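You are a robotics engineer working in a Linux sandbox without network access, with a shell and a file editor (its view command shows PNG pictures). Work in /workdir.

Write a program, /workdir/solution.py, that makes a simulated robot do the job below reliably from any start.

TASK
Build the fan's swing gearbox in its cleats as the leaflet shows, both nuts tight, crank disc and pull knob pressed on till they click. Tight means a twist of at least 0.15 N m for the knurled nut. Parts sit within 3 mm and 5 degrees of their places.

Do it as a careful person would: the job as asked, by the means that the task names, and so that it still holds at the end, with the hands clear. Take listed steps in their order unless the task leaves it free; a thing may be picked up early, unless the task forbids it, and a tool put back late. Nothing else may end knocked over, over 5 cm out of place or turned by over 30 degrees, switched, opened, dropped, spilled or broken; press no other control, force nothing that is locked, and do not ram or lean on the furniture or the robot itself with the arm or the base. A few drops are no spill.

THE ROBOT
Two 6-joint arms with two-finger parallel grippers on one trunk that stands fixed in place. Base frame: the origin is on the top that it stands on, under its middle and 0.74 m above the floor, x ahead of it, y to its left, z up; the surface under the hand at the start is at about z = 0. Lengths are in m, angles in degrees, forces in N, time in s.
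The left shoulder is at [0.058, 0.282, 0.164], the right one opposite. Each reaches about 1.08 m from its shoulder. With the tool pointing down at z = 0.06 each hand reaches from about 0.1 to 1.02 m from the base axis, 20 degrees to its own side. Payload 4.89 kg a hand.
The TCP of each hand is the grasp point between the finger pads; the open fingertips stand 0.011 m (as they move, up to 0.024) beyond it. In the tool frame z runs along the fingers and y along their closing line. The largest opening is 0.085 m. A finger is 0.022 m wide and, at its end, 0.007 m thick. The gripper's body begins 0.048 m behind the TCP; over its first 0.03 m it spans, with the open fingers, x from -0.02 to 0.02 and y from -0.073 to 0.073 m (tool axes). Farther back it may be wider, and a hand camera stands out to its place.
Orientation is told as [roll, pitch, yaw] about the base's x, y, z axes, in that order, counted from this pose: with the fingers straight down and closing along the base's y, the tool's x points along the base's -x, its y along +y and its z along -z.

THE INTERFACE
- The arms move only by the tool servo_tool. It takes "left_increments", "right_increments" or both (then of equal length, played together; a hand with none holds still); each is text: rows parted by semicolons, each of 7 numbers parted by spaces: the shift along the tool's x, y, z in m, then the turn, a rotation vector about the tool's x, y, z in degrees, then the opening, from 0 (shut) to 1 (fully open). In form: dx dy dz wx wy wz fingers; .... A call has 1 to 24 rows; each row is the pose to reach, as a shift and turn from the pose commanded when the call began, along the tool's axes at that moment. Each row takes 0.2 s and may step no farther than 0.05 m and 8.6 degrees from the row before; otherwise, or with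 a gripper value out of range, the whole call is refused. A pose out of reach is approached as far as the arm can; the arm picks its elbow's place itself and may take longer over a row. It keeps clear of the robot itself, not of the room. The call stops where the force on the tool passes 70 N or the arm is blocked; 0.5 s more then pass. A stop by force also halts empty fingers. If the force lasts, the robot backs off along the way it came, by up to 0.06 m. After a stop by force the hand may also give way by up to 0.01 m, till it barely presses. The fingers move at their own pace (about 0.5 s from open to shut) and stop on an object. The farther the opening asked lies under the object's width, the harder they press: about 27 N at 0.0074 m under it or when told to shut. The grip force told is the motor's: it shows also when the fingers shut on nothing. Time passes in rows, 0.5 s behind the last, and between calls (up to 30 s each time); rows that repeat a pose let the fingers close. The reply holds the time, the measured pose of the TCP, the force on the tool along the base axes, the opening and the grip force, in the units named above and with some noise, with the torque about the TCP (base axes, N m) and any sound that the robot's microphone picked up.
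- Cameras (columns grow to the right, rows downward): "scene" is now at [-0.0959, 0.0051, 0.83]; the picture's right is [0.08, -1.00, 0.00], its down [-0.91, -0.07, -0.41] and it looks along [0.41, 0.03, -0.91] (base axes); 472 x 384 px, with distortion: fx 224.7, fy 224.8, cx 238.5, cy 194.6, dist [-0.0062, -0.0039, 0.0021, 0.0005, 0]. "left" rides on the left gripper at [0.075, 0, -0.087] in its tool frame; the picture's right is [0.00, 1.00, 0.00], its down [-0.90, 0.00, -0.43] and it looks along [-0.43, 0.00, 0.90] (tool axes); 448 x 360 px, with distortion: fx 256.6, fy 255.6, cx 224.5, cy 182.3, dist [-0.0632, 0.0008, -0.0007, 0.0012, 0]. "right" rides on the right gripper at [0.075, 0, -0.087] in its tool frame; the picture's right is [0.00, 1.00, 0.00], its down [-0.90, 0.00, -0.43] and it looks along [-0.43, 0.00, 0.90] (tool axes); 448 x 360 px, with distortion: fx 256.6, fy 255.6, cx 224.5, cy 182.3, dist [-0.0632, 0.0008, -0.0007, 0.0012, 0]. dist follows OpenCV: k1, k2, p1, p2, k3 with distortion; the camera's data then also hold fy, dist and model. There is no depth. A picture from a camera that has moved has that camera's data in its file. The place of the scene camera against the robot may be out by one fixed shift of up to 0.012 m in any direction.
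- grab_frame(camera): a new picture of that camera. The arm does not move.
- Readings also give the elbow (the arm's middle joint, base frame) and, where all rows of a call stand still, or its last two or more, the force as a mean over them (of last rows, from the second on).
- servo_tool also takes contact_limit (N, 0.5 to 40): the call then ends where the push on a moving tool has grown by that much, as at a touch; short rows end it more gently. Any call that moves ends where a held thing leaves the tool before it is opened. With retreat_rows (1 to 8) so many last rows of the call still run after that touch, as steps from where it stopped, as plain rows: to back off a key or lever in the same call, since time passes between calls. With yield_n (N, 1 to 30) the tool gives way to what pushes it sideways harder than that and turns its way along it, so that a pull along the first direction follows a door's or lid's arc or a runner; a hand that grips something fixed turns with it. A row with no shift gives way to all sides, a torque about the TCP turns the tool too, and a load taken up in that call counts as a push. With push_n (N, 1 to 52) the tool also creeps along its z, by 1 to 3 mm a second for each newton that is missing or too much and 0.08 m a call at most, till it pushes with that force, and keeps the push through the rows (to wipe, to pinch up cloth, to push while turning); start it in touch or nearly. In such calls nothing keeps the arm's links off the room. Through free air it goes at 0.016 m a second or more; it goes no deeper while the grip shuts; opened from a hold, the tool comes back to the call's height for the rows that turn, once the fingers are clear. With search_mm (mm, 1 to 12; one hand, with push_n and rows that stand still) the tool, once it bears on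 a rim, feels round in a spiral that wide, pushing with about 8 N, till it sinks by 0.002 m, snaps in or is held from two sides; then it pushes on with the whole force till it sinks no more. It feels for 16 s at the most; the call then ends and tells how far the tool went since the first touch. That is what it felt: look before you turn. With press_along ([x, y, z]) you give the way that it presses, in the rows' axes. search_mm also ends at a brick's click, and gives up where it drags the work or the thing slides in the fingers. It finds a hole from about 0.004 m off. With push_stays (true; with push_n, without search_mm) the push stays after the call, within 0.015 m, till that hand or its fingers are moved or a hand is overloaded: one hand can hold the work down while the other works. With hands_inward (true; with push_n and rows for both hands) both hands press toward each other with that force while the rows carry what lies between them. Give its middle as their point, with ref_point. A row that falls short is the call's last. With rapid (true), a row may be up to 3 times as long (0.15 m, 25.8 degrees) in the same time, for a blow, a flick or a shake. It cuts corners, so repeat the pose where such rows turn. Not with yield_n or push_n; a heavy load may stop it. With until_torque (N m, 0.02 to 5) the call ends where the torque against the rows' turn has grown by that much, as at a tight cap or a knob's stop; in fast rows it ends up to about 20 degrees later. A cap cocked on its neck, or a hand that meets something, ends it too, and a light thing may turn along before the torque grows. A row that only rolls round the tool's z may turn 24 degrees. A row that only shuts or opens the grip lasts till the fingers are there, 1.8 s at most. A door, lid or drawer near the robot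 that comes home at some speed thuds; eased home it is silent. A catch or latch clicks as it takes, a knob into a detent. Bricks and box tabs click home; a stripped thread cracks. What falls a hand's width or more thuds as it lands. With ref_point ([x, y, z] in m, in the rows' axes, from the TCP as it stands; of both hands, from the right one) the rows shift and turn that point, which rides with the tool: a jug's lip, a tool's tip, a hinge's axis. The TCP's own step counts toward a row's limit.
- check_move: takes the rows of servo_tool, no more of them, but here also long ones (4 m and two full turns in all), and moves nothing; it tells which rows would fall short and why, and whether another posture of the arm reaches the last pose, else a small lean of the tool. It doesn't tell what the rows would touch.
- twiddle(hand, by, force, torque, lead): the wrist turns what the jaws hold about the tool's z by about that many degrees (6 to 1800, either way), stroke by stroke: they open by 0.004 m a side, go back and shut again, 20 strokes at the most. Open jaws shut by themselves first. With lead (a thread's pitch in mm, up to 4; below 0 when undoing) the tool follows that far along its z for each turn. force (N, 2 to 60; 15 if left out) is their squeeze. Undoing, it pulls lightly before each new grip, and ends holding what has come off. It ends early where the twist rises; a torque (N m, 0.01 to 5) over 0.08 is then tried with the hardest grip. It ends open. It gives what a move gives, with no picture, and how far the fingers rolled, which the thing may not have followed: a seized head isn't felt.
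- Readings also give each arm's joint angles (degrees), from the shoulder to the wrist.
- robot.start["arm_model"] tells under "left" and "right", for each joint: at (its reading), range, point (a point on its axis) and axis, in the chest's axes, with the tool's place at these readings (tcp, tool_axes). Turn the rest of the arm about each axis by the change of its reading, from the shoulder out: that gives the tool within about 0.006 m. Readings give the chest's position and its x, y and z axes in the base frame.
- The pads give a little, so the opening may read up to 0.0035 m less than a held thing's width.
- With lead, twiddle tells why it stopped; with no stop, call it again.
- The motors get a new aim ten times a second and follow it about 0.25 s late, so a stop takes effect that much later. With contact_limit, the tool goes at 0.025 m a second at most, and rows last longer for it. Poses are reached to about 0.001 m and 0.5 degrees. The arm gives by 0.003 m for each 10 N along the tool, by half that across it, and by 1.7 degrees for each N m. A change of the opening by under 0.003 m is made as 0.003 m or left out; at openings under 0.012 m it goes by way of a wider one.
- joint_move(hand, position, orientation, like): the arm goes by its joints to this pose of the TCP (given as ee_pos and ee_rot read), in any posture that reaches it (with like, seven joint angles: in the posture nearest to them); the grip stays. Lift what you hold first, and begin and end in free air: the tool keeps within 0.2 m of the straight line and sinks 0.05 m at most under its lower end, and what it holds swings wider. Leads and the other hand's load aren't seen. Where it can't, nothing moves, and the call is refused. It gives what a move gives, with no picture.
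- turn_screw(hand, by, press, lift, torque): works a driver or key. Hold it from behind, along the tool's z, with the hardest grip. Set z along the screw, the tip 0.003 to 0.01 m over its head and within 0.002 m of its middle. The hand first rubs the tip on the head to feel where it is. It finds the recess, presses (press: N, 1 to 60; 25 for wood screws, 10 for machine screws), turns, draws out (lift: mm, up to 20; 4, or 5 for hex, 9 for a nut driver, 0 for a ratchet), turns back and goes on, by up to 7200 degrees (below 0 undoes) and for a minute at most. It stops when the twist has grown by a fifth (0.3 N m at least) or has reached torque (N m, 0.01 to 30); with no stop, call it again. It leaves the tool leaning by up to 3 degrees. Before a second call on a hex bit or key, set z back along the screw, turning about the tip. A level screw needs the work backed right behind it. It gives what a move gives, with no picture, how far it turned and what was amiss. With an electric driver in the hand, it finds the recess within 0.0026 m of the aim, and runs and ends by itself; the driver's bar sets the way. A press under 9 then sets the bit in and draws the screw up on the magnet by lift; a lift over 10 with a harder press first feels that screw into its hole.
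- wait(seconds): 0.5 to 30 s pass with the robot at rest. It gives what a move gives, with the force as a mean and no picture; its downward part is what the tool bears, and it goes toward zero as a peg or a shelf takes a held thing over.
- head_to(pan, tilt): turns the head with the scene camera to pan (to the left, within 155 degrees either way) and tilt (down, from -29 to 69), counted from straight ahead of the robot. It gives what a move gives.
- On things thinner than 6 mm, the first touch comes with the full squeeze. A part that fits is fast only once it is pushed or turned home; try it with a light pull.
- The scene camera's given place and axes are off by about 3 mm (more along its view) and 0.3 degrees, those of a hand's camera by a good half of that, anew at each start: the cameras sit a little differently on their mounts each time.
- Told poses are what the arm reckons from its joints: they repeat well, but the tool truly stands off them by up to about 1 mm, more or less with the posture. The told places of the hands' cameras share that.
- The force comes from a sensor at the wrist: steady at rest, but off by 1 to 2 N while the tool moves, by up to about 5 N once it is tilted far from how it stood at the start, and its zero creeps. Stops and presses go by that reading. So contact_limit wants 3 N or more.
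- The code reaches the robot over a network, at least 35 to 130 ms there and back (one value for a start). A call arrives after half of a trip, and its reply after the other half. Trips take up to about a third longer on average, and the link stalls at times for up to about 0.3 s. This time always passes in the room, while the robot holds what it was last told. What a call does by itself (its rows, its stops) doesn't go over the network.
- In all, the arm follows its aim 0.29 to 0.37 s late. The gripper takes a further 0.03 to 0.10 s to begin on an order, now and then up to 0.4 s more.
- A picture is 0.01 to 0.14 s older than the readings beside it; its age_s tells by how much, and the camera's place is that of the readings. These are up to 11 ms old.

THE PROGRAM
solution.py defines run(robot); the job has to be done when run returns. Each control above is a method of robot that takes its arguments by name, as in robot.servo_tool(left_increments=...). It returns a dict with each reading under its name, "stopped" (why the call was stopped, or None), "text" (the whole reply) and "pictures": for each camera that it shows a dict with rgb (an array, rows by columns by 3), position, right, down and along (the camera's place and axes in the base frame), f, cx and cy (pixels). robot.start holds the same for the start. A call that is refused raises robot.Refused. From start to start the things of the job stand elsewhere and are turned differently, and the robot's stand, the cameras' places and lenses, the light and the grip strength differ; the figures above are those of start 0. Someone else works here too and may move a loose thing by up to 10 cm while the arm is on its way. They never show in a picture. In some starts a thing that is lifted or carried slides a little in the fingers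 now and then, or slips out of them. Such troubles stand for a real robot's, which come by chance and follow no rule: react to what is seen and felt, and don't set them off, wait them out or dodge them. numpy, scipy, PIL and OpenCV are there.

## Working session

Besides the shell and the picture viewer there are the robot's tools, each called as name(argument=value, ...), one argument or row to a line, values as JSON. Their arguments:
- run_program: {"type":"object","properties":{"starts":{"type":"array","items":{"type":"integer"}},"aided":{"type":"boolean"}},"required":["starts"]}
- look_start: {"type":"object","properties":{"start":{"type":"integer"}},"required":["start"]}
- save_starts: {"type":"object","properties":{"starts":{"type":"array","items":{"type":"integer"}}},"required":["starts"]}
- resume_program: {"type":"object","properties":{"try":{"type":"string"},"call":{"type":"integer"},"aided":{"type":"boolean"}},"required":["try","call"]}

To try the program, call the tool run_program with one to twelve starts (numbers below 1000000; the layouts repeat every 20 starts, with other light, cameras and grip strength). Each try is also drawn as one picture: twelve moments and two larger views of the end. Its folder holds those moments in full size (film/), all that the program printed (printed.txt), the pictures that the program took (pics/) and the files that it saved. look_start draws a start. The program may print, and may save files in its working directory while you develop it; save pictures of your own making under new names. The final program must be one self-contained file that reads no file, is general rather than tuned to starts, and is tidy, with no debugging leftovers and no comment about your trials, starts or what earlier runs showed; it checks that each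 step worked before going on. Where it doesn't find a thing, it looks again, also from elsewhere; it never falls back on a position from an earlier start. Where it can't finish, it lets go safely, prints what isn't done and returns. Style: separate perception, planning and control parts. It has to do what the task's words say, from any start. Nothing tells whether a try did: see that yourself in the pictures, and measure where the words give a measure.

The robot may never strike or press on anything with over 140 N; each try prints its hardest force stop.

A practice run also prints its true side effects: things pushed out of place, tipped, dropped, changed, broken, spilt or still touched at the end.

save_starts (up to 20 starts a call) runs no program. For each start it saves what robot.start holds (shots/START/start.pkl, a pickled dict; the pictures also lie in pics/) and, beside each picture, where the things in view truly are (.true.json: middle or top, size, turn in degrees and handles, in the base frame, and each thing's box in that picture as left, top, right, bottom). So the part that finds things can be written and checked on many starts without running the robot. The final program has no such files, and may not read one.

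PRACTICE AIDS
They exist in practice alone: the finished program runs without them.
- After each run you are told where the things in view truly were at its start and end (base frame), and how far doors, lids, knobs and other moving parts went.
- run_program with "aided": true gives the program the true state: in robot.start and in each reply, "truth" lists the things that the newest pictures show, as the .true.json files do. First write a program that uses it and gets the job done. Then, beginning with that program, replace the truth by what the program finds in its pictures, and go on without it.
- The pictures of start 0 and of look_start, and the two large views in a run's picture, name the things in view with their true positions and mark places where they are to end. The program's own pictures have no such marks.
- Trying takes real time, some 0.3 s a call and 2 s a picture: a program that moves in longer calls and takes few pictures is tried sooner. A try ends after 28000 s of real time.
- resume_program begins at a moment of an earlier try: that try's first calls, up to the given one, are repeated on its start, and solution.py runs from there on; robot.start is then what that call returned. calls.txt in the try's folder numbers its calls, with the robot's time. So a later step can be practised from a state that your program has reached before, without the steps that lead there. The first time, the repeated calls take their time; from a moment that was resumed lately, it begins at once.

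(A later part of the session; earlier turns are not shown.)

```bash
cd /workdir && sed -n '628,682p' runs/041_start107/calls.txt | cut -c1-260; cat dev/src/4_planning.py; cat dev/src/5_control.py
```

```text
628 761.2 s check_move
629 766.7 s servo_tool
630 768.6 s servo_tool
631 771.5 s servo_tool
632 772.6 s servo_tool
633 774.1 s servo_tool
634 775.6 s servo_tool
635 776.8 s servo_tool
636 776.9 s check_move
637 779.4 s servo_tool
638 779.4 s grab_frame
639 779.5 s check_move
640 782.2 s servo_tool
641 782.2 s grab_frame
642 782.3 s check_move
643 785.0 s servo_tool
644 785.1 s grab_frame
645 800.3 s check_move
646 800.4 s check_move
647 800.5 s check_move
648 800.5 s check_move
649 803.6 s check_move
650 803.7 s check_move
651 803.8 s check_move
652 803.9 s check_move
653 803.9 s check_move
654 804.8 s servo_tool
655 806.3 s servo_tool
656 806.4 s check_move
657 806.4 s check_move
658 806.5 s check_move
659 807.8 s servo_tool
660 807.8 s check_move
661 809.3 s servo_tool
662 809.4 s grab_frame
663 809.4 s check_move
664 812.1 s servo_tool
665 812.2 s grab_frame
666 812.3 s check_move
667 814.9 s servo_tool
668 815.0 s grab_frame
669 832.0 s check_move
670 835.1 s check_move
671 835.1 s check_move
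672 835.2 s check_move
673 835.3 s check_move
674 835.3 s check_move
675 836.2 s servo_tool
676 837.3 s servo_tool
677 837.4 s check_move
678 837.4 s check_move
679 837.5 s check_move
680 838.5 s servo_tool
681 838.6 s check_move
682 840.1 s servo_tool
# ======================================================================================================================
# Planning
# ======================================================================================================================

HEADROOM = 10.0       # kept over the tallest thing in travel
PICK_SPARE = 12.0     # by which the fingers are wider than a part when they go for it
RELEASE_SPARE = 5.0   # and when they let it go
MIN_CLEARANCE = 0.6
MAX_YAW = 140.0
ROW_TURN = 7.4
SHIFTS = (0, -4, 4, -7, 7)  # of the fingers along their width, where there is no room to take a part in the middle
APPROACH = 25.0       # the last stretch of the way to a part, along the fingers


def between(start, goal, step):
    """Tool poses up to the goal in steps that a row allows. The wrist never turns the back way round."""
    (lean0, yaw0), (lean1, yaw1) = (lean_and_yaw(pose.R @ FINGERS_DOWN) for pose in (start, goal))
    angle = np.hypot(np.linalg.norm(lean1 - lean0), yaw1 - yaw0)
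    count = max(1, int(np.ceil(max(np.linalg.norm(goal.p - start.p) / step, angle / ROW_TURN) - 1e-6)))
    return [Pose(tool_axes(yaw0 + t * (yaw1 - yaw0), lean0 + t * (lean1 - lean0)), start.p + t * (goal.p - start.p))
            for t in np.arange(1, count + 1) / count]


def hanging_points(load):
    """A load's corners in the tool's frame: as it is held, and as it would hang if it slid on to the fingertips."""
    corners = load.pose(load.shape.corners)
    slack = fingertip(load.grip.width) - corners[:, 2].min()
    return np.vstack([corners, corners + [0, 0, max(0, slack - HEADROOM / 2)]])


def footprint(points, spacing):
    """The points as seen from above, thinned out."""
    return np.unique(np.round(points[:, :2] / spacing), axis=0) * spacing


def detour(bench, load, start, goal):
    """Two places to carry a load by, so that it is over the bare board for as much of its way as may be.

    What falls there stays about as it was held; what falls on another thing may bounce anywhere.
    """
    things = footprint(np.vstack([body.pose(body.shape.skin) for body in bench.bodies()]), 6)
    over = KDTree((things[:, None] - footprint(load.pose(load.shape.skin) - load.centre, 12)).reshape(-1, 2))
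    places = np.vstack([start, goal, bench.spots(30, margin=70)])[:, :2]
    legs = places[None] - places[:, None]
    passed = places[:, None, None] + legs[:, :, None] * np.linspace(0, 1, 24)[:, None]
    risk = np.clip(2 - over.query(passed, distance_upper_bound=20)[0] / 10, 0, 1).mean(axis=2)
    cost = np.linalg.norm(legs, axis=2) * (1 + 8 * risk)
    return places[list(np.unravel_index(np.argmin(cost[0][:, None] + cost + cost[1]), cost.shape))]


def routes(start, goal, hanging, floor, places=()):
    """Ways up, across and down on which the hanging points stay over the floor.

    The first goes by the places, if any are given; the others are straight, then wider of the robot.
    """
    level = floor - min((hanging @ pose.R[2]).min() for pose in [start, *between(start, goal, np.inf)])
    first, last = (pose.at_height(max(pose.p[2], level)) for pose in (start, goal))
    across = between(first, last, 20)
    if len(places):
        passed = [across[len(across) * k // (len(places) + 1)] for k in range(1, len(places) + 1)]
        yield [first, *[Pose(pose.R, np.array([*at, pose.p[2]])) for pose, at in zip(passed, places)], last, goal]
    yield [first, last, goal]
    for wider in (60, 120):
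        yield [first, across[len(across) // 2].shifted([wider, 0, 0]), last, goal]


def view_poses(target, yaw, distance, floor, leans):
    """Tool poses that point the fingers, and so the camera, at a target: for each lean, away from the robot."""
    for lean in leans:
        axes = tool_axes(yaw, (0, lean, 0))
        pose = Pose(axes, target - axes[:, 2] * distance)
        too_low = floor - pose(hand(FULLY_OPEN).corners)[:, 2].min()
        yield pose.shifted(max(too_low, 0) * axes[:, 2] / axes[2, 2])


class Clutter:
    """The things near a place that the hand must keep off."""

    def __init__(self, bodies, place, level):
        points = np.vstack([body.pose(body.shape.skin) for body in bodies])
        self.points, self.level = points[np.linalg.norm(points[:, :2] - place[:2], axis=1) < 130], level

    def clearance(self, tool, *openings):
        """How far the hand stays off the things, up to 5 mm; below zero if it meets one, or the board."""
        if min(tool(hand(opening).corners)[:, 2].min() for opening in openings) < self.level + 0.5:
            return -np.inf
        local = tool.inverse()(self.points)
        return min(hand(opening).distance(local).min(initial=5.0) for opening in openings)


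@dataclass(frozen=True, eq=False)
class Grasp:
    """A way to take a part and put it somewhere: the tool's pose at the pick and the part's pose at the end."""
    grip: Grip
    pick: Pose
    hold: Pose
    spare: float
    cost: float
    goal: Pose = None

    @property
    def put(self):
        return self.goal @ self.hold.inverse()


def closing_lines(body, grip):
    """The directions, not too steep, in which the fingers can close on a part."""
    axes = body.pose.R
    if grip.across is not None:
        lines = np.outer(BOTH, axes @ grip.across)
    else:
        level = unit(np.cross(UP if 4 < body.pose.tilt < 176 else X, axes[:, 2]))
        lines = [turn(*axes[:, 2] * angle) @ level for angle in range(0, 360, 15)]
    return [line for line in lines if abs(line[2]) < 0.72 and abs(wrapped(bearing(line) - 90)) <= MAX_YAW]


def holding_poses(body, grip, lean=0, shifts=(0,), depth=None):
    """Tool poses that hold a part, each with its cost. The fingers lean about the line on which they close."""
    pads = body.pose(grip.pads)
    for line, shift in itertools.product(closing_lines(body, grip), shifts):
        yaw, slant = wrapped(bearing(line) - 90), np.degrees(np.arcsin(line[2]))
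        straight = tool_axes(yaw, heading(yaw) * slant)
        axes = turn(*line * lean) @ straight
        tips = pads + (depth or grip.depth) * axes[:, 2] + shift * heading(yaw)
        tips -= straight[:, 2] * max(0, body.bottom + 1.2 + 11 * abs(axes[2, 0]) - tips[2])
        aside, _, beyond = (tips - pads) @ axes
        if abs(aside) < 7.5 and beyond > 0:
            cost = abs(yaw) / 90 + abs(aside) / 3 + np.hypot(lean, slant) / 10 + max(0, grip.depth - 1 - beyond)
            yield Pose(axes, tips - axes[:, 2] * fingertip(grip.width)), cost


def backed_off(tool, distance=APPROACH):
    return tool @ placed(z=-distance)


def picks(bench, body, grip, poses, least=MIN_CLEARANCE):
    """The grasps, still without a goal, at those of the holding poses that the fingers have room for and can get to."""
    others, itself = (Clutter(bodies, body.pose.p, bench.level) for bodies in (bench.bodies(without=body), [body]))
    for pose, cost in poses:
        if itself.clearance(pose, grip.width + 2) < 0.3:
            continue
        way = [backed_off(pose, APPROACH / 2), backed_off(pose), backed_off(pose).shifted(15 * UP)]
        cost += 4 * sum(shift < 4 and angle < 20 for shift, angle in map(pose.off, bench.missed))
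        for spare, penalty in ((min(PICK_SPARE, FULLY_OPEN - grip.width - 2), 0), (RELEASE_SPARE, 2), (3, 5)):
            room = others.clearance(pose, grip.width, grip.width + spare)
            if room >= least and all(clutter.clearance(passed, grip.width + spare) >= least
                                     for clutter in (others, itself) for passed in way):
                cost += penalty + (5 - room) / 2 + 8 * max(0, MIN_CLEARANCE - room)
                yield Grasp(grip, pose, pose.inverse() @ body.pose, spare, cost)
                break


def fitting_grasps(bench, step):
    """The upright grasps that have room both where the part is and on its seat, the best first.

    A part that would fit either way round stays the way round that it is laid out.
    """
    part, body, seat = step.part, bench.loose[step], bench.seat(step)
    if body.pose.tilt > 4:
        return []
    at_seat, width = Clutter(bench.bodies(without=body), seat.p, bench.level), part.grip.width
    lies = body.pose.yaw - seat.yaw
    yaws = [lies - wrapped(lies, part.period)] if part.period else lies + np.arange(0, 360, 15)
    grasps, rooms = [], {}
    poses = holding_poses(body, part.grip, shifts=(0, -3.5, 3.5))
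    for pick, yaw in itertools.product(picks(bench, body, part.grip, poses), yaws):
        grasp = replace(pick, goal=seat @ placed(yaw=yaw))
        key = put_yaw, _ = round(tool_yaw(grasp.put)), round(grasp.hold.p[0])
        if abs(put_yaw) <= MAX_YAW and key not in rooms:
            rooms[key] = at_seat.clearance(grasp.put, width, width + RELEASE_SPARE)
        if rooms.get(key, -1) >= MIN_CLEARANCE:
            swing = abs(put_yaw - tool_yaw(grasp.pick))
            grasps.append(replace(grasp, cost=grasp.cost + (5 - rooms[key]) + abs(put_yaw) / 180 + swing / 40))
    return sorted(grasps, key=lambda grasp: grasp.cost)


def free_spots(bench, near, radius, without=None):
    """Bare places on the board, well apart: those roomy enough for a part and the fingers, the nearest first."""
    spots = bench.spots(20, margin=radius + 25)
    room = np.min([np.linalg.norm(spots[:, None, :2] - body.pose(body.shape.corners)[:, :2], axis=2).min(axis=1)
                   if body.shape.radius < 30 else body.distance(spots + 3 * UP)
                   for body in bench.bodies(without)], axis=0)
    chosen = []
    for spot in sorted(spots[room > radius + 28], key=lambda spot: gap(spot, near)):
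        if all(gap(spot, other) > 35 for other in chosen):
            chosen.append(spot)
    return chosen


def turnings(bench, step, tool, side):
    """The ways in which a tool may turn a loose part: its new axes, the swing wanted after that, and a cost.

    The part is to end upright and turned as on its seat; one that is upside down is first laid on its side. Failing
    that, it stays as it lies, with its top to that side from which the arm can best lean to it.
    """
    pose, period = bench.loose[step].pose, step.part.period
    if pose.tilt < 150:
        righted = [turn(*-lean_and_yaw(pose.R)[0]) @ pose.R]
    else:
        righted = [axes for axes in (turn(*tool.R[:, 1] * s * 90) @ pose.R for s in BOTH) if axes[2, 2] > -0.1]
    for axes in righted:
        yield axes, wrapped(bench.seat(step).yaw - lean_and_yaw(axes)[1], period) if period else 0, 0
    if not pose.upright:
        yield pose.R, wrapped(side * 90 - bearing(pose.R[:, 2])), 17


def moving_picks(bench, body, grips, count=260):
    """The best of the grasps, still without a goal, that do to move a part: leaning, shallow or tight if need be."""
    leans = (0, -15, 15, -25, 25) if body.pose.upright else range(-60, 61, 10)
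    found = []
    for (rank, grip), lean in itertools.product(enumerate(grips), leans):
        poses = [entry for depth in (grip.depth, 1.5) for entry in holding_poses(body, grip, lean, SHIFTS, depth)]
        poses.sort(key=lambda entry: entry[1])
        found += [replace(pick, cost=pick.cost + rank / 2)
                  for pick in itertools.islice(picks(bench, body, grip, poses, least=-1.5), count // len(leans))]
    return sorted(found, key=lambda pick: pick.cost)


def moving_grasps(bench, step, spots, side):
    """Grasps that set a part down at one of the spots, which lie to one side of the case; the best first."""
    part, body = step.part, bench.loose[step]
    clutters = [Clutter(bench.bodies(without=body), spot, bench.level) for spot in spots]
    options = []
    for pick in moving_picks(bench, body, part.grips):
        for axes, wanted, cost in turnings(bench, step, pick.pick, side):
            put = Pose(axes @ pick.hold.R.T, np.zeros(3))
            yaw, lean = tool_yaw(put), 180 - put.tilt
            cost += pick.cost + lean / 10 + (lean / 45) ** 2
            swings = [np.clip(yaw + wanted, -MAX_YAW, MAX_YAW) - yaw]
            swings += [] if lean < 10 else list(np.arange(-135, 136, 45) - yaw)
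            options += [(cost + place + abs(swing - wanted) / 90, pick, axes, swing, place)
                        for swing in swings for place in range(len(spots))]
    for _, pick, axes, swing, place in sorted(options, key=lambda option: option[0]):
        grasp = replace(pick, goal=placed(*spots[place]) @ part.shape.resting(turn(z=swing) @ axes))
        release = grasp.put.shifted((0 if grasp.put.tilt > 150 else 5) * UP)  # A leaning finger may touch down first.
        if clutters[place].clearance(release, pick.grip.width, pick.grip.width + PICK_SPARE) >= MIN_CLEARANCE:
            yield grasp


# ======================================================================================================================
# Control
# ======================================================================================================================

MAX_ROWS = 24


def tool_pose(reply, side):
    axes = Rotation.from_euler("xyz", reply[f"{side}_ee_rot"], degrees=True).as_matrix() @ FINGERS_DOWN
    return Pose(axes, np.array(reply[f"{side}_ee_pos"], float) * 1000)


class Arm:
    """One arm with its camera. `aim` is the pose last commanded, `pose` the one last measured."""

    def __init__(self, robot, side):
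        self.robot, self.side = robot, side
        self.sign = 1 if side == "left" else -1
        self.clicked = False
        self.read(robot.start)
        self.aim, self.opening = self.pose, min(self.width, FULLY_OPEN)
        self.links = Linkage(robot.start["arm_model"][side], 1000 * np.array(robot.start["chest position"]))
        self.camera = Camera(robot.start["pictures"][side], self.pose)

    def read(self, reply):
        self.pose = tool_pose(reply, self.side)
        self.width = reply[f"{self.side}_gripper_width"] * 1000
        self.force = np.array(reply[f"{self.side}_force"], float)
        self.wrist = reply[f"{self.side}_joint angles"][-1]
        self.clicked |= bool(re.search(r"^heard:.*(snap|click)", reply["text"], re.MULTILINE))
        return reply.get("stopped")

    def rows(self, poses):
        steps = [self.aim.inverse() @ pose for pose in poses]
        rows = [[*step.p / 1000, *rotation_vector(step.R), self.opening / FULLY_OPEN] for step in steps]
        return {f"{self.side}_increments": ";".join(" ".join(f"{value:.6f}" for value in row) for row in rows)}

    def reaches(self, *poses):
        """Whether the arm can go through these poses in straight lines."""
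        corners = [pose for a, b in zip((self.aim, *poses), poses)
                   for pose in (between(a, b, 1e6)[len(between(a, b, 1e6)) // 2], b)]
        try:
            return "every row is in reach" in self.robot.check_move(**self.rows(corners))["text"]
        except self.robot.Refused:
            return False

    def play(self, poses, **options):
        """Plays the poses as rows and tells why the arm stopped, if it did."""
        for first in range(0, len(poses), MAX_ROWS):
            start, goal = self.aim, poses[first:first + MAX_ROWS][-1]
            stopped = self.read(self.robot.servo_tool(**self.rows(poses[first:first + MAX_ROWS]), **options))
            self.aim = goal
            if stopped and "row's line" in stopped:
                way = unit(goal.p - start.p)
                self.aim = Pose(goal.R, start.p + way * (way @ (self.pose.p - start.p)))
            shift, angle = self.pose.off(self.aim)
            if shift > 4 or angle > 2:
                self.aim = self.pose
            if stopped:
                return stopped
        return None

    def move(self, *goals, step=40.0, rest=1, **options):
        poses = [pose for a, b in zip((self.aim, *goals), goals) for pose in between(a, b, step)]
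        return self.play(poses + poses[-1:] * rest, **options)

    def set_fingers(self, opening):
        self.opening = float(np.clip(opening, 0, FULLY_OPEN))
        self.play([self.aim])

    def settle(self, goal, point=(0, 0, 0)):
        """Goes to the goal and trims the aim, in the steps that the motors take, till a point of the tool is right."""
        if self.move(goal):
            return False
        for _ in range(4):
            twist = np.round(rotation_vector(goal.R @ self.pose.R.T) * 1.4) / 2
            shift = np.round((goal(point) - Pose(turn(*twist) @ self.pose.R, self.pose.p)(point)) * 0.85)
            if not twist.any() and not shift.any():
                break
            self.move(Pose(turn(*twist) @ self.aim.R, self.aim.p + shift))
        return True

    def descend(self, depth, limit, step=1.0):
        """Goes straight down and tells whether something stopped it with a push of `limit`."""
        return bool(self.move(self.aim.shifted(-depth * UP), step=step, contact_limit=limit))

    def rise(self, height, step=5.0):
        return self.move(self.aim.shifted(height * UP), step=step, rest=0)

    def twiddle(self, by, lead, torque, opening):
        """Turns what is between the jaws, then opens them and unwinds the wrist.

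        Gives how far the jaws rolled and the twist that stopped them.
        """
        wrist = self.wrist
        reply = self.robot.twiddle(hand=self.side, by=by, force=15, torque=torque, lead=lead)
        stopped = self.read(reply) or ""
        self.aim, wound = self.pose, self.sign * (self.wrist - wrist)
        self.set_fingers(opening)
        self.play([self.aim @ placed(yaw=roll) for roll in np.linspace(0, wound, int(abs(wound) / ROW_TURN) + 2)[1:]])
        told = re.search(r"([\d.]+) N m", stopped)
        twist = torque if "torque asked for" in stopped else float(told.group(1)) if told else 0.0
        return abs(float(reply.get("fingers rolled", 0))), twist

    def look(self, board):
        picture = self.robot.grab_frame(camera=self.side)["pictures"][self.side]
        return View(picture, self.camera, self.pose.p, self.width, board)
```

```bash
cd /workdir && cat dev/src/1_geometry.py; cat dev/wrap.py dev/state.py dev/ed.py dev/build.sh
```

```text
"""Builds the fan's swing gearbox in its cleats.

The hand cameras find the case and the loose parts by matching models of their shapes. Each part is taken, measured
in the fingers, lowered onto its seat by touch and checked before the next one is fetched.

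Lengths are in mm, angles in degrees and forces in N; only the calls to the robot use metres.
"""
import itertools
import re
from dataclasses import dataclass, replace
from functools import cached_property, lru_cache

import cv2
import numpy as np
from scipy.spatial import KDTree
from scipy.spatial.transform import Rotation


class Unfinished(Exception):
    """The job cannot go on; the message tells why."""


# ======================================================================================================================
# Geometry
# ======================================================================================================================

UP = np.array([0.0, 0.0, 1.0])
FINGERS_DOWN = np.diag([-1.0, 1.0, -1.0])


def turn(x=0.0, y=0.0, z=0.0):
    """The matrix of a rotation vector."""
    return Rotation.from_rotvec([x, y, z], degrees=True).as_matrix()


def rotation_vector(matrix):
    return Rotation.from_matrix(matrix).as_rotvec(degrees=True)


def wrapped(angle, period=360.0):
    return (angle + period / 2) % period - period / 2


def heading(angle):
    return np.array([np.cos(np.radians(angle)), np.sin(np.radians(angle)), 0.0])


def bearing(vector):
    return np.degrees(np.arctan2(vector[1], vector[0]))


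def unit(vectors):
    return vectors / np.maximum(np.linalg.norm(vectors, axis=-1, keepdims=True), 1e-9)


def lean_and_yaw(matrix):
    """Splits a rotation into a turn about z and, after it, a lean about a level axis."""
    axis = np.cross(UP, matrix[:, 2])
    lean = unit(axis + [1e-12, 0, 0]) * np.degrees(np.arctan2(np.linalg.norm(axis), matrix[2, 2]))
    return lean, bearing(turn(*lean).T @ matrix[:, 0])


@dataclass(frozen=True, eq=False)
class Pose:
    R: np.ndarray
    p: np.ndarray

    def __matmul__(self, other):
        return Pose(self.R @ other.R, self(other.p))

    def __call__(self, points):
        return np.asarray(points) @ self.R.T + self.p

    def inverse(self):
        return Pose(self.R.T, -self.R.T @ self.p)

    def shifted(self, offset):
        return Pose(self.R, self.p + offset)

    def at_height(self, z):
        return Pose(self.R, np.array([*self.p[:2], z]))

    def off(self, other):
        """By what shift and what angle it differs from another pose."""
        return np.linalg.norm(self.p - other.p), np.linalg.norm(rotation_vector(self.R @ other.R.T))

    @property
    def yaw(self):
        return lean_and_yaw(self.R)[1]

    @property
    def tilt(self):
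        return np.degrees(np.arccos(np.clip(self.R[2, 2], -1, 1)))

    @property
    def upright(self):
        return self.tilt < 15


def placed(x=0.0, y=0.0, z=0.0, yaw=0.0):
    return Pose(turn(z=yaw), np.array([x, y, z], float))


def turned_about(point, matrix):
    """The motion that turns things about a point."""
    return Pose(matrix, point - matrix @ point)


def tool_axes(yaw, lean=(0, 0, 0)):
    """The axes of a tool that points down, turned by yaw and then leant by a rotation vector."""
    return turn(*lean) @ turn(z=yaw) @ FINGERS_DOWN


def tool_yaw(pose):
    return lean_and_yaw(pose.R @ FINGERS_DOWN)[1]


def gap(a, b):
    """The level distance of two points."""
    return float(np.hypot(*(a[:2] - b[:2])))


def line_samples(a, b, spacing=1.5):
    """Points along a line, short of its ends, each with the line's direction."""
    a, b = np.asarray(a, float), np.asarray(b, float)
    count = max(1, int(np.linalg.norm(b - a) / spacing))
    return np.hstack([a + np.outer((np.arange(count) + 1) / (count + 1), b - a), np.tile(unit(b - a), (count, 1))])


def circle_samples(centre, radius, spacing=1.5):
    angles = np.linspace(0, 2 * np.pi, max(12, int(2 * np.pi * radius / spacing)), endpoint=False)
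    outward = np.column_stack([np.cos(angles), np.sin(angles), 0 * angles])
    return np.hstack([centre + radius * outward, np.cross(UP, outward)])


class Solid:
    """A convex outline drawn up from z0 to z1.

    `edges` names those that show in a picture: t(op), b(ottom), s(ides); `teeth` tells by how much they stray in and
    out. An edge sample is a point, a direction and that figure. A solid of no height is a mark on a face.
    """

    def __init__(self, outline, z0, z1, edges="tbs", radius=None, teeth=0.0):
        outline = np.asarray(outline, float)
        low, high = (np.column_stack([outline, np.full(len(outline), z)]) for z in (z0, z1))
        normals = np.vstack([unit(np.cross(np.roll(low, -1, 0) - low, UP)), UP, -UP])
        self.planes = np.column_stack([normals, np.sum(normals * np.vstack([low, high[0], low[0]]), axis=1)])
        self.corners = np.vstack([low, high])
        self.filled, self.teeth = z1 > z0, teeth
        self.barrel = (low.mean(0), high.mean(0), radius) if radius and "s" in edges else None
        rims = [rim for rim, letter in ((high, "t"), (low, "b")) if letter in edges]
        if radius:
            samples = [circle_samples(rim.mean(0), radius) for rim in rims]
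        else:
            samples = [line_samples(a, b) for rim in rims for a, b in zip(rim, np.roll(rim, -1, 0))]
            samples += [line_samples(a, b) for a, b in zip(low, high) if "s" in edges]
        self.edges = self.stack(samples)

    def stack(self, samples):
        return np.insert(np.vstack([np.empty((0, 6)), *samples]), 6, self.teeth, axis=1)

    def put(self, pose):
        """Moves the solid within its shape's frame."""
        normals = self.planes[:, :3] @ pose.R.T
        self.planes = np.column_stack([normals, self.planes[:, 3] + normals @ pose.p])
        self.corners = pose(self.corners)
        self.edges = np.hstack([pose(self.edges[:, :3]), self.edges[:, 3:6] @ pose.R.T, self.edges[:, 6:]])
        if self.barrel:
            self.barrel = (pose(self.barrel[0]), pose(self.barrel[1]), self.barrel[2])
        return self

    def silhouette(self, eye):
        """Edge samples along the two lines where a round side turns away from the eye."""
        low, high, radius = self.barrel
        axis = unit(high - low)
        toward = eye - low - axis * (axis @ (eye - low))
        cos = min(1.0, radius / max(np.linalg.norm(toward), 1e-9))
        along, across = unit(toward) * cos, np.cross(axis, unit(toward)) * np.sqrt(1 - cos ** 2)
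        return self.stack([line_samples(low + radius * out, high + radius * out)
                           for out in (along + across, along - across)])


def box(xs, ys, zs, edges="tbs"):
    (x0, x1), (y0, y1) = sorted(xs), sorted(ys)
    return Solid([(x0, y0), (x1, y0), (x1, y1), (x0, y1)], *sorted(zs), edges)


def cylinder(radius, zs, edges="tbs", at=(0, 0), teeth=0.0):
    return Solid(circle_samples([*at, 0], radius, radius * np.pi / 8.1)[:, :2], *zs, edges, radius, teeth)


def hole(radius, z, at=(0, 0)):
    return cylinder(radius, (z, z), "t", at)


class Shape:
    """A union of convex solids."""

    def __init__(self, *solids):
        self.solids = [solid for solid in solids if solid.filled]
        self.edges = np.vstack([solid.edges for solid in solids])
        self.planes = np.vstack([solid.planes for solid in self.solids])
        self.firsts = np.cumsum([0] + [len(solid.planes) for solid in self.solids[:-1]])
        self.corners = np.vstack([solid.corners for solid in self.solids])
        self.centre = (self.corners.min(0) + self.corners.max(0)) / 2
        self.radius = np.linalg.norm(self.corners - self.centre, axis=1).max()
        self.bulk = np.ptp(self.corners, axis=0).prod()

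    def distance(self, points):
        """About how far each point lies outside the shape; below zero inside it."""
        beyond = points @ self.planes[:, :3].T - self.planes[:, 3]
        return np.maximum.reduceat(beyond, self.firsts, axis=1).min(axis=1)

    def hides(self, eye, points, grown=-0.15):
        """Which points the shape hides from the eye."""
        beyond = points @ self.planes[:, :3].T - self.planes[:, 3] - grown
        rate = (eye - points) @ self.planes[:, :3].T
        crossing = -beyond / np.where(np.abs(rate) < 1e-9, 1e-9, rate)
        enter = np.maximum.reduceat(np.where(rate <= -1e-9, crossing, 0.0), self.firsts, axis=1)
        leave = np.minimum.reduceat(np.where(rate > -1e-9, crossing, 1.0), self.firsts, axis=1)
        return (leave > enter).any(axis=1)

    def outline(self, eye):
        """The edge samples that the eye sees."""
        samples = np.vstack([self.edges] + [solid.silhouette(eye) for solid in self.solids if solid.barrel])
        return samples[~self.hides(eye, samples[:, :3])]

    def layer(self, nearest, farthest, count):
        """Evenly strewn points that lie between two distances outside the shape."""
        low, high = self.corners.min(0) - max(farthest, 0), self.corners.max(0) + max(farthest, 0)
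        points = low + (high - low) * (np.outer(np.arange(1, 20000), [0.81917251, 0.67104361, 0.54970048]) % 1)
        distance = self.distance(points)
        return points[(distance >= nearest) & (distance <= farthest)][:count]

    def resting(self, matrix):
        """The pose in which it lies on the plane z = 0, so turned, with its middle over the origin."""
        return Pose(matrix, -np.array([*(matrix @ self.centre)[:2], (self.corners @ matrix[2]).min()]))

    @cached_property
    def core(self):
        return self.layer(-np.inf, -1.2, 50)

    @cached_property
    def shell(self):
        return self.layer(2.5, 5.0, 200)

    @cached_property
    def facets(self):
        """Points strewn evenly over the surface, and the way that it faces at each."""
        points = self.layer(0.1, 0.1 + self.radius / 15, 160)
        normals = unit(np.column_stack([self.distance(points + d) - self.distance(points - d) for d in np.eye(3) / 50]))
        return points - normals * self.distance(points)[:, None], normals

    @cached_property
    def skin(self):
        return np.vstack([self.corners, self.edges[:, :3], self.layer(-0.5, 0.0, int(12 * self.radius))])


@dataclass(eq=False)
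class Body:
    shape: Shape
    pose: Pose

    @property
    def centre(self):
        return self.pose(self.shape.centre)

    @property
    def top(self):
        return self.pose(self.shape.corners)[:, 2].max()

    @property
    def bottom(self):
        return self.pose(self.shape.corners)[:, 2].min()

    @property
    def core(self):
        return self.pose(self.shape.core)

    def distance(self, points):
        return self.shape.distance(self.pose.inverse()(points))

    def contains(self, points):
        inside = np.linalg.norm(points - self.centre, axis=-1) < self.shape.radius
        inside[inside] = self.distance(points[inside]) < 0
        return inside

    def overlaps(self, others):
        return any(other.contains(self.core).mean() > 0.15 for other in others if other is not self)

    def surroundings(self):
        """Points close beside the body, neither over nor under it."""
        points = self.pose(self.shape.shell)
        below = np.column_stack([points[:, :2], np.full(len(points), self.bottom - 5)])
        return points[~self.hides(self.centre + 1e5 * UP, below, 2.0) & (points[:, 2] > self.bottom)][:60]

    def hides(self, eye, points, grown=-0.15):
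        rays = unit(points - eye)
        near = np.linalg.norm(np.cross(rays, self.centre - eye), axis=1) < self.shape.radius + max(grown, 0)
        if near.any():
            local = self.pose.inverse()
            near[near] = self.shape.hides(local(eye), local(points[near]), grown)
        return near




# ---- development wrapper (logs pictures and truth)
import pickle as _pk, time as _tm
np.set_printoptions(precision=1,suppress=True,linewidth=200)
_L=open('log.txt','w')
def _say(*a): print('%4.0f v%03d'%(_R.last['t'],_R.n-1),*a,file=_L,flush=True)
def _bs():
    b=_B.bench; f=lambda x:x and (x.pose.R,x.pose.p)
    return b and dict(cleats=f(b.cleats),case=f(b.case),cradle=f(b.cradle),loose={LEAFLET.index(k):f(v) for k,v in b.loose.items()},fitted={LEAFLET.index(k):f(v) for k,v in b.fitted.items()})
class _Log:
    def __init__(s,r): s._r=r; s.start=r.start; s.Refused=r.Refused; s.n=0; s.last=r.start; s.truth=[]; s.calls=0; _pk.dump(r.start,open('start.pkl','wb'))
    def __getattr__(s,name):
        f=getattr(s._r,name)
        def call(**kw):
            s.calls+=1
            rep=f(**kw)
            if name=='grab_frame':
                c=kw['camera']; s.truth=rep.get('truth') or []
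                _pk.dump({'pic':rep['pictures'][c],'side':c,'pos':s.last[c+'_ee_pos'],'rot':s.last[c+'_ee_rot'],'w':s.last[c+'_gripper_width'],'truth':s.truth,'t':s.last['t'],'call':s.calls,'mount':[(a.camera.mount.R,a.camera.mount.p) for a in _B.arms if a.side==c][0],'bench':_bs(),'held':_B.held and (_B.held.pose.R,_B.held.pose.p)},open('v%03d.pkl'%s.n,'wb')); s.n+=1
            elif 'left_ee_pos' in rep:
                s.last=rep
                ex=[l[:150] for l in rep['text'].split('\n') if not l.startswith(('t:','left','right','chest','head','strokes')) and 'changed by as much as was asked' not in l]
                if ex: _say('   >>',name,s.calls,ex)
            return rep
        return call
def _tr(name,near):
    T=[t for t in _R.truth if name in t['name']]
    if not T: return ''
    t=min(T,key=lambda t:np.hypot(*(np.array(t['centre'][:2])*1000-near[:2])))
    return ' TRUE %s z%d yaw %d tilt %d'%([round(v*1000) for v in t['centre'][:2]],round(t['foot_top_z'][0]*1000),t['yaw'],t['tilt'])
def _ps(p): return '%s yaw %.1f tilt %.1f'%(p.p,p.yaw,p.tilt)
def _hook(owner,name,after):
    f=owner[name] if isinstance(owner,dict) else getattr(owner,name)
    def g(*a,**k):
        r=f(*a,**k); after(r,*a,**k); return r
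    if isinstance(owner,dict): owner[name]=g
    else: setattr(owner,name,g)
def _q(views,b,col,others): return 'e%.2f c%.2f b%.2f'%(edge_support(views,b,others),colour_share(views,col,b.pose(b.shape.core)[None])[0],bare_share(views,b.surroundings()[None])[0])
_hook(globals(),'calibrate',lambda r,v,*a:len(a)>1 and _say('calib',_ps(r),'was z %.1f'%a[0].p[2],(v[0].camera.told.inverse()@v[0].camera.mount).p,len(v)))
_known={}
def _disc(r,s,v):
    global _known
    now={st.part.name.split()[-1]+str(LEAFLET.index(st)):b for st,b in s.loose.items()}
    new={k:b.pose.p[:2].round().astype(int).tolist()+([round(b.pose.tilt)] if b.pose.tilt>5 else []) for k,b in now.items() if _known.get(k) is not b}; gone=[k for k in _known if k not in now]
    if new or gone or len(v)>3: _say('discover',new,'gone',gone)
_d0=Bench.discover
def _d(s,v,lost=None):
    global _known; _known={st.part.name.split()[-1]+str(LEAFLET.index(st)):b for st,b in s.loose.items()}; _d0(s,v,lost); _disc(None,s,v)
Bench.discover=_d
def _sk(r,s,g):
    for b in r: _say('  perched',s.part.name,b.centre,'tilt %.0f yaw %.0f e%.2f m%.2f merit %.2f %d'%(b.pose.tilt,b.pose.yaw,s.support(b),s.match(b),*s.rate(b,True)),s.can_perch(b),_tr(s.part.name,b.centre))
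_hook(Seeker,'perched',_sk)
_hook(Bench,'confirm',lambda r,s,v,st:_say('confirm',st.part.name,len(v),r and _ps(r.pose)+' '+_q(v,r,st.part.colour,s.bodies())+_tr(st.part.name,r.pose.p)))
_hook(Bench,'on_seat',lambda r,s,v,st,fell:_say('misfit',st.part.name,r and '%s %.1fdeg e%.2f c%.2f'%((s.seat(st).inverse()@r.pose).p,r.pose.off(s.seat(st))[1],edge_support(v,r,s.bodies()),colour_share(v,st.part.colour,r.core[None])[0]),'case',(s.cleats.pose.inverse()@s.case.pose).p[:2],'%.1f'%wrapped(s.case.pose.yaw-s.cleats.pose.yaw,180),_tr(st.part.name,s.seat(st).p)))
def _fo(r,s,v):
    p,w=s.contrasts(v,s.slid[None]); w=(w&s.shown)[0]
    _say('  slid',r,'%.2f'%(np.linalg.norm(s.slid)*np.sign(s.slid[2])),'m%.2f'%np.corrcoef(p[0,w],s.pattern[0,w])[0,1],'est',_ps(v.tool@s.pose),_tr(s.step.part.name,v.tool.p))
_hook(Load,'follow',_fo)
_hook(Load,'__init__',lambda r,s,v,st,g,h:_say('  load d',s.gripped.p-h.p,rotation_vector(s.gripped.R@h.R.T),'e%.2f'%edge_support([v],Body(s.shape,v.tool@s.gripped)),'est',_ps(v.tool@s.pose),_tr(st.part.name,v.tool.p)))
_hook(Builder,'take',lambda r,s,st,g,w=0:_say('take',r,st.part.name,'yaw %.0f -> %.0f'%(tool_yaw(g.pick),tool_yaw(g.put)),'lean %.0f -> %.0f'%(180-g.pick.tilt,180-g.put.tilt),'hold',g.hold.p,'grip %g/%g sp %g cost %.1f'%(g.grip.width,g.grip.height,g.spare,g.cost),'w %.1f'%s.arm.width,'call',_R.calls))
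_hook(Arm,'descend',lambda r,s,d,l,step=1:l>=8 and _B.held and _say('  descend',r,'foot',(_B.bench.case.pose.inverse()@s.pose@_B.held.pose).p,'F',s.force))
for _n in('lower','rearrange','put_aside','press_on_top','tighten','still_there','set_down'): _hook(Builder,_n,lambda r,s,*a,_n=_n:(r is not True or _n=='press_on_top') and _say(_n,r,'call',_R.calls))
_hook(Builder,'fasten',lambda r,s,st:_say('built',st.part.name,'call',_R.calls))
_init=Builder.__init__
def _i(s,r):
    global _B; _B=s; _init(s,r)
Builder.__init__=_i
_run=run
def run(robot):
    global _R; _R=_Log(robot); t=_tm.time(); c=_tm.process_time()
    import io,contextlib
    out=io.StringIO()
    with contextlib.redirect_stdout(out): _run(_R)
    _say(out.getvalue().replace(': fitted\n',', ')); print(out.getvalue().split('fitted\n')[-1],'real %.0f cpu %.0f'%(_tm.time()-t,_tm.process_time()-c))
exec(open('/workdir/dev/off.py').read())
import time
def bench_of(v):
    s=v.d['bench']; P=lambda x:Pose(*x)
    b=Bench(P(s['cleats'])); b.case.pose=P(s['case']); b.cradle=s['cradle'] and Body(CRADLE,P(s['cradle']))
    b.loose={LEAFLET[k]:Body(LEAFLET[k].part.shape,P(x)) for k,x in s['loose'].items()}
    b.fitted={LEAFLET[k]:Body(LEAFLET[k].part.shape,P(x)) for k,x in s['fitted'].items()}
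    return b
def lastview(run): return int(sorted(glob.glob(run+'/v*.pkl'))[-1][-7:-4])
def sub(p,*pairs):
    p='/workdir/dev/src/'+p+'.py'; s=open(p).read()
    for a,b in pairs:
        assert s.count(a)==1,(p,a,s.count(a))
        s=s.replace(a,b)
    open(p,'w').write(s)
def block(p,start,end,new):
    p='/workdir/dev/src/'+p+'.py'; s=open(p).read(); i=s.index(start); j=s.index(end,i) if end else len(s)
    open(p,'w').write(s[:i]+new+s[j:])
cd /workdir; if [ "$1" = clean ]; then cat dev/src/*.py > solution.py; else cat dev/src/*.py dev/wrap.py > solution.py; fi; python -m py_compile solution.py && (python -m pyflakes solution.py 2>/dev/null | head -5; true)
```

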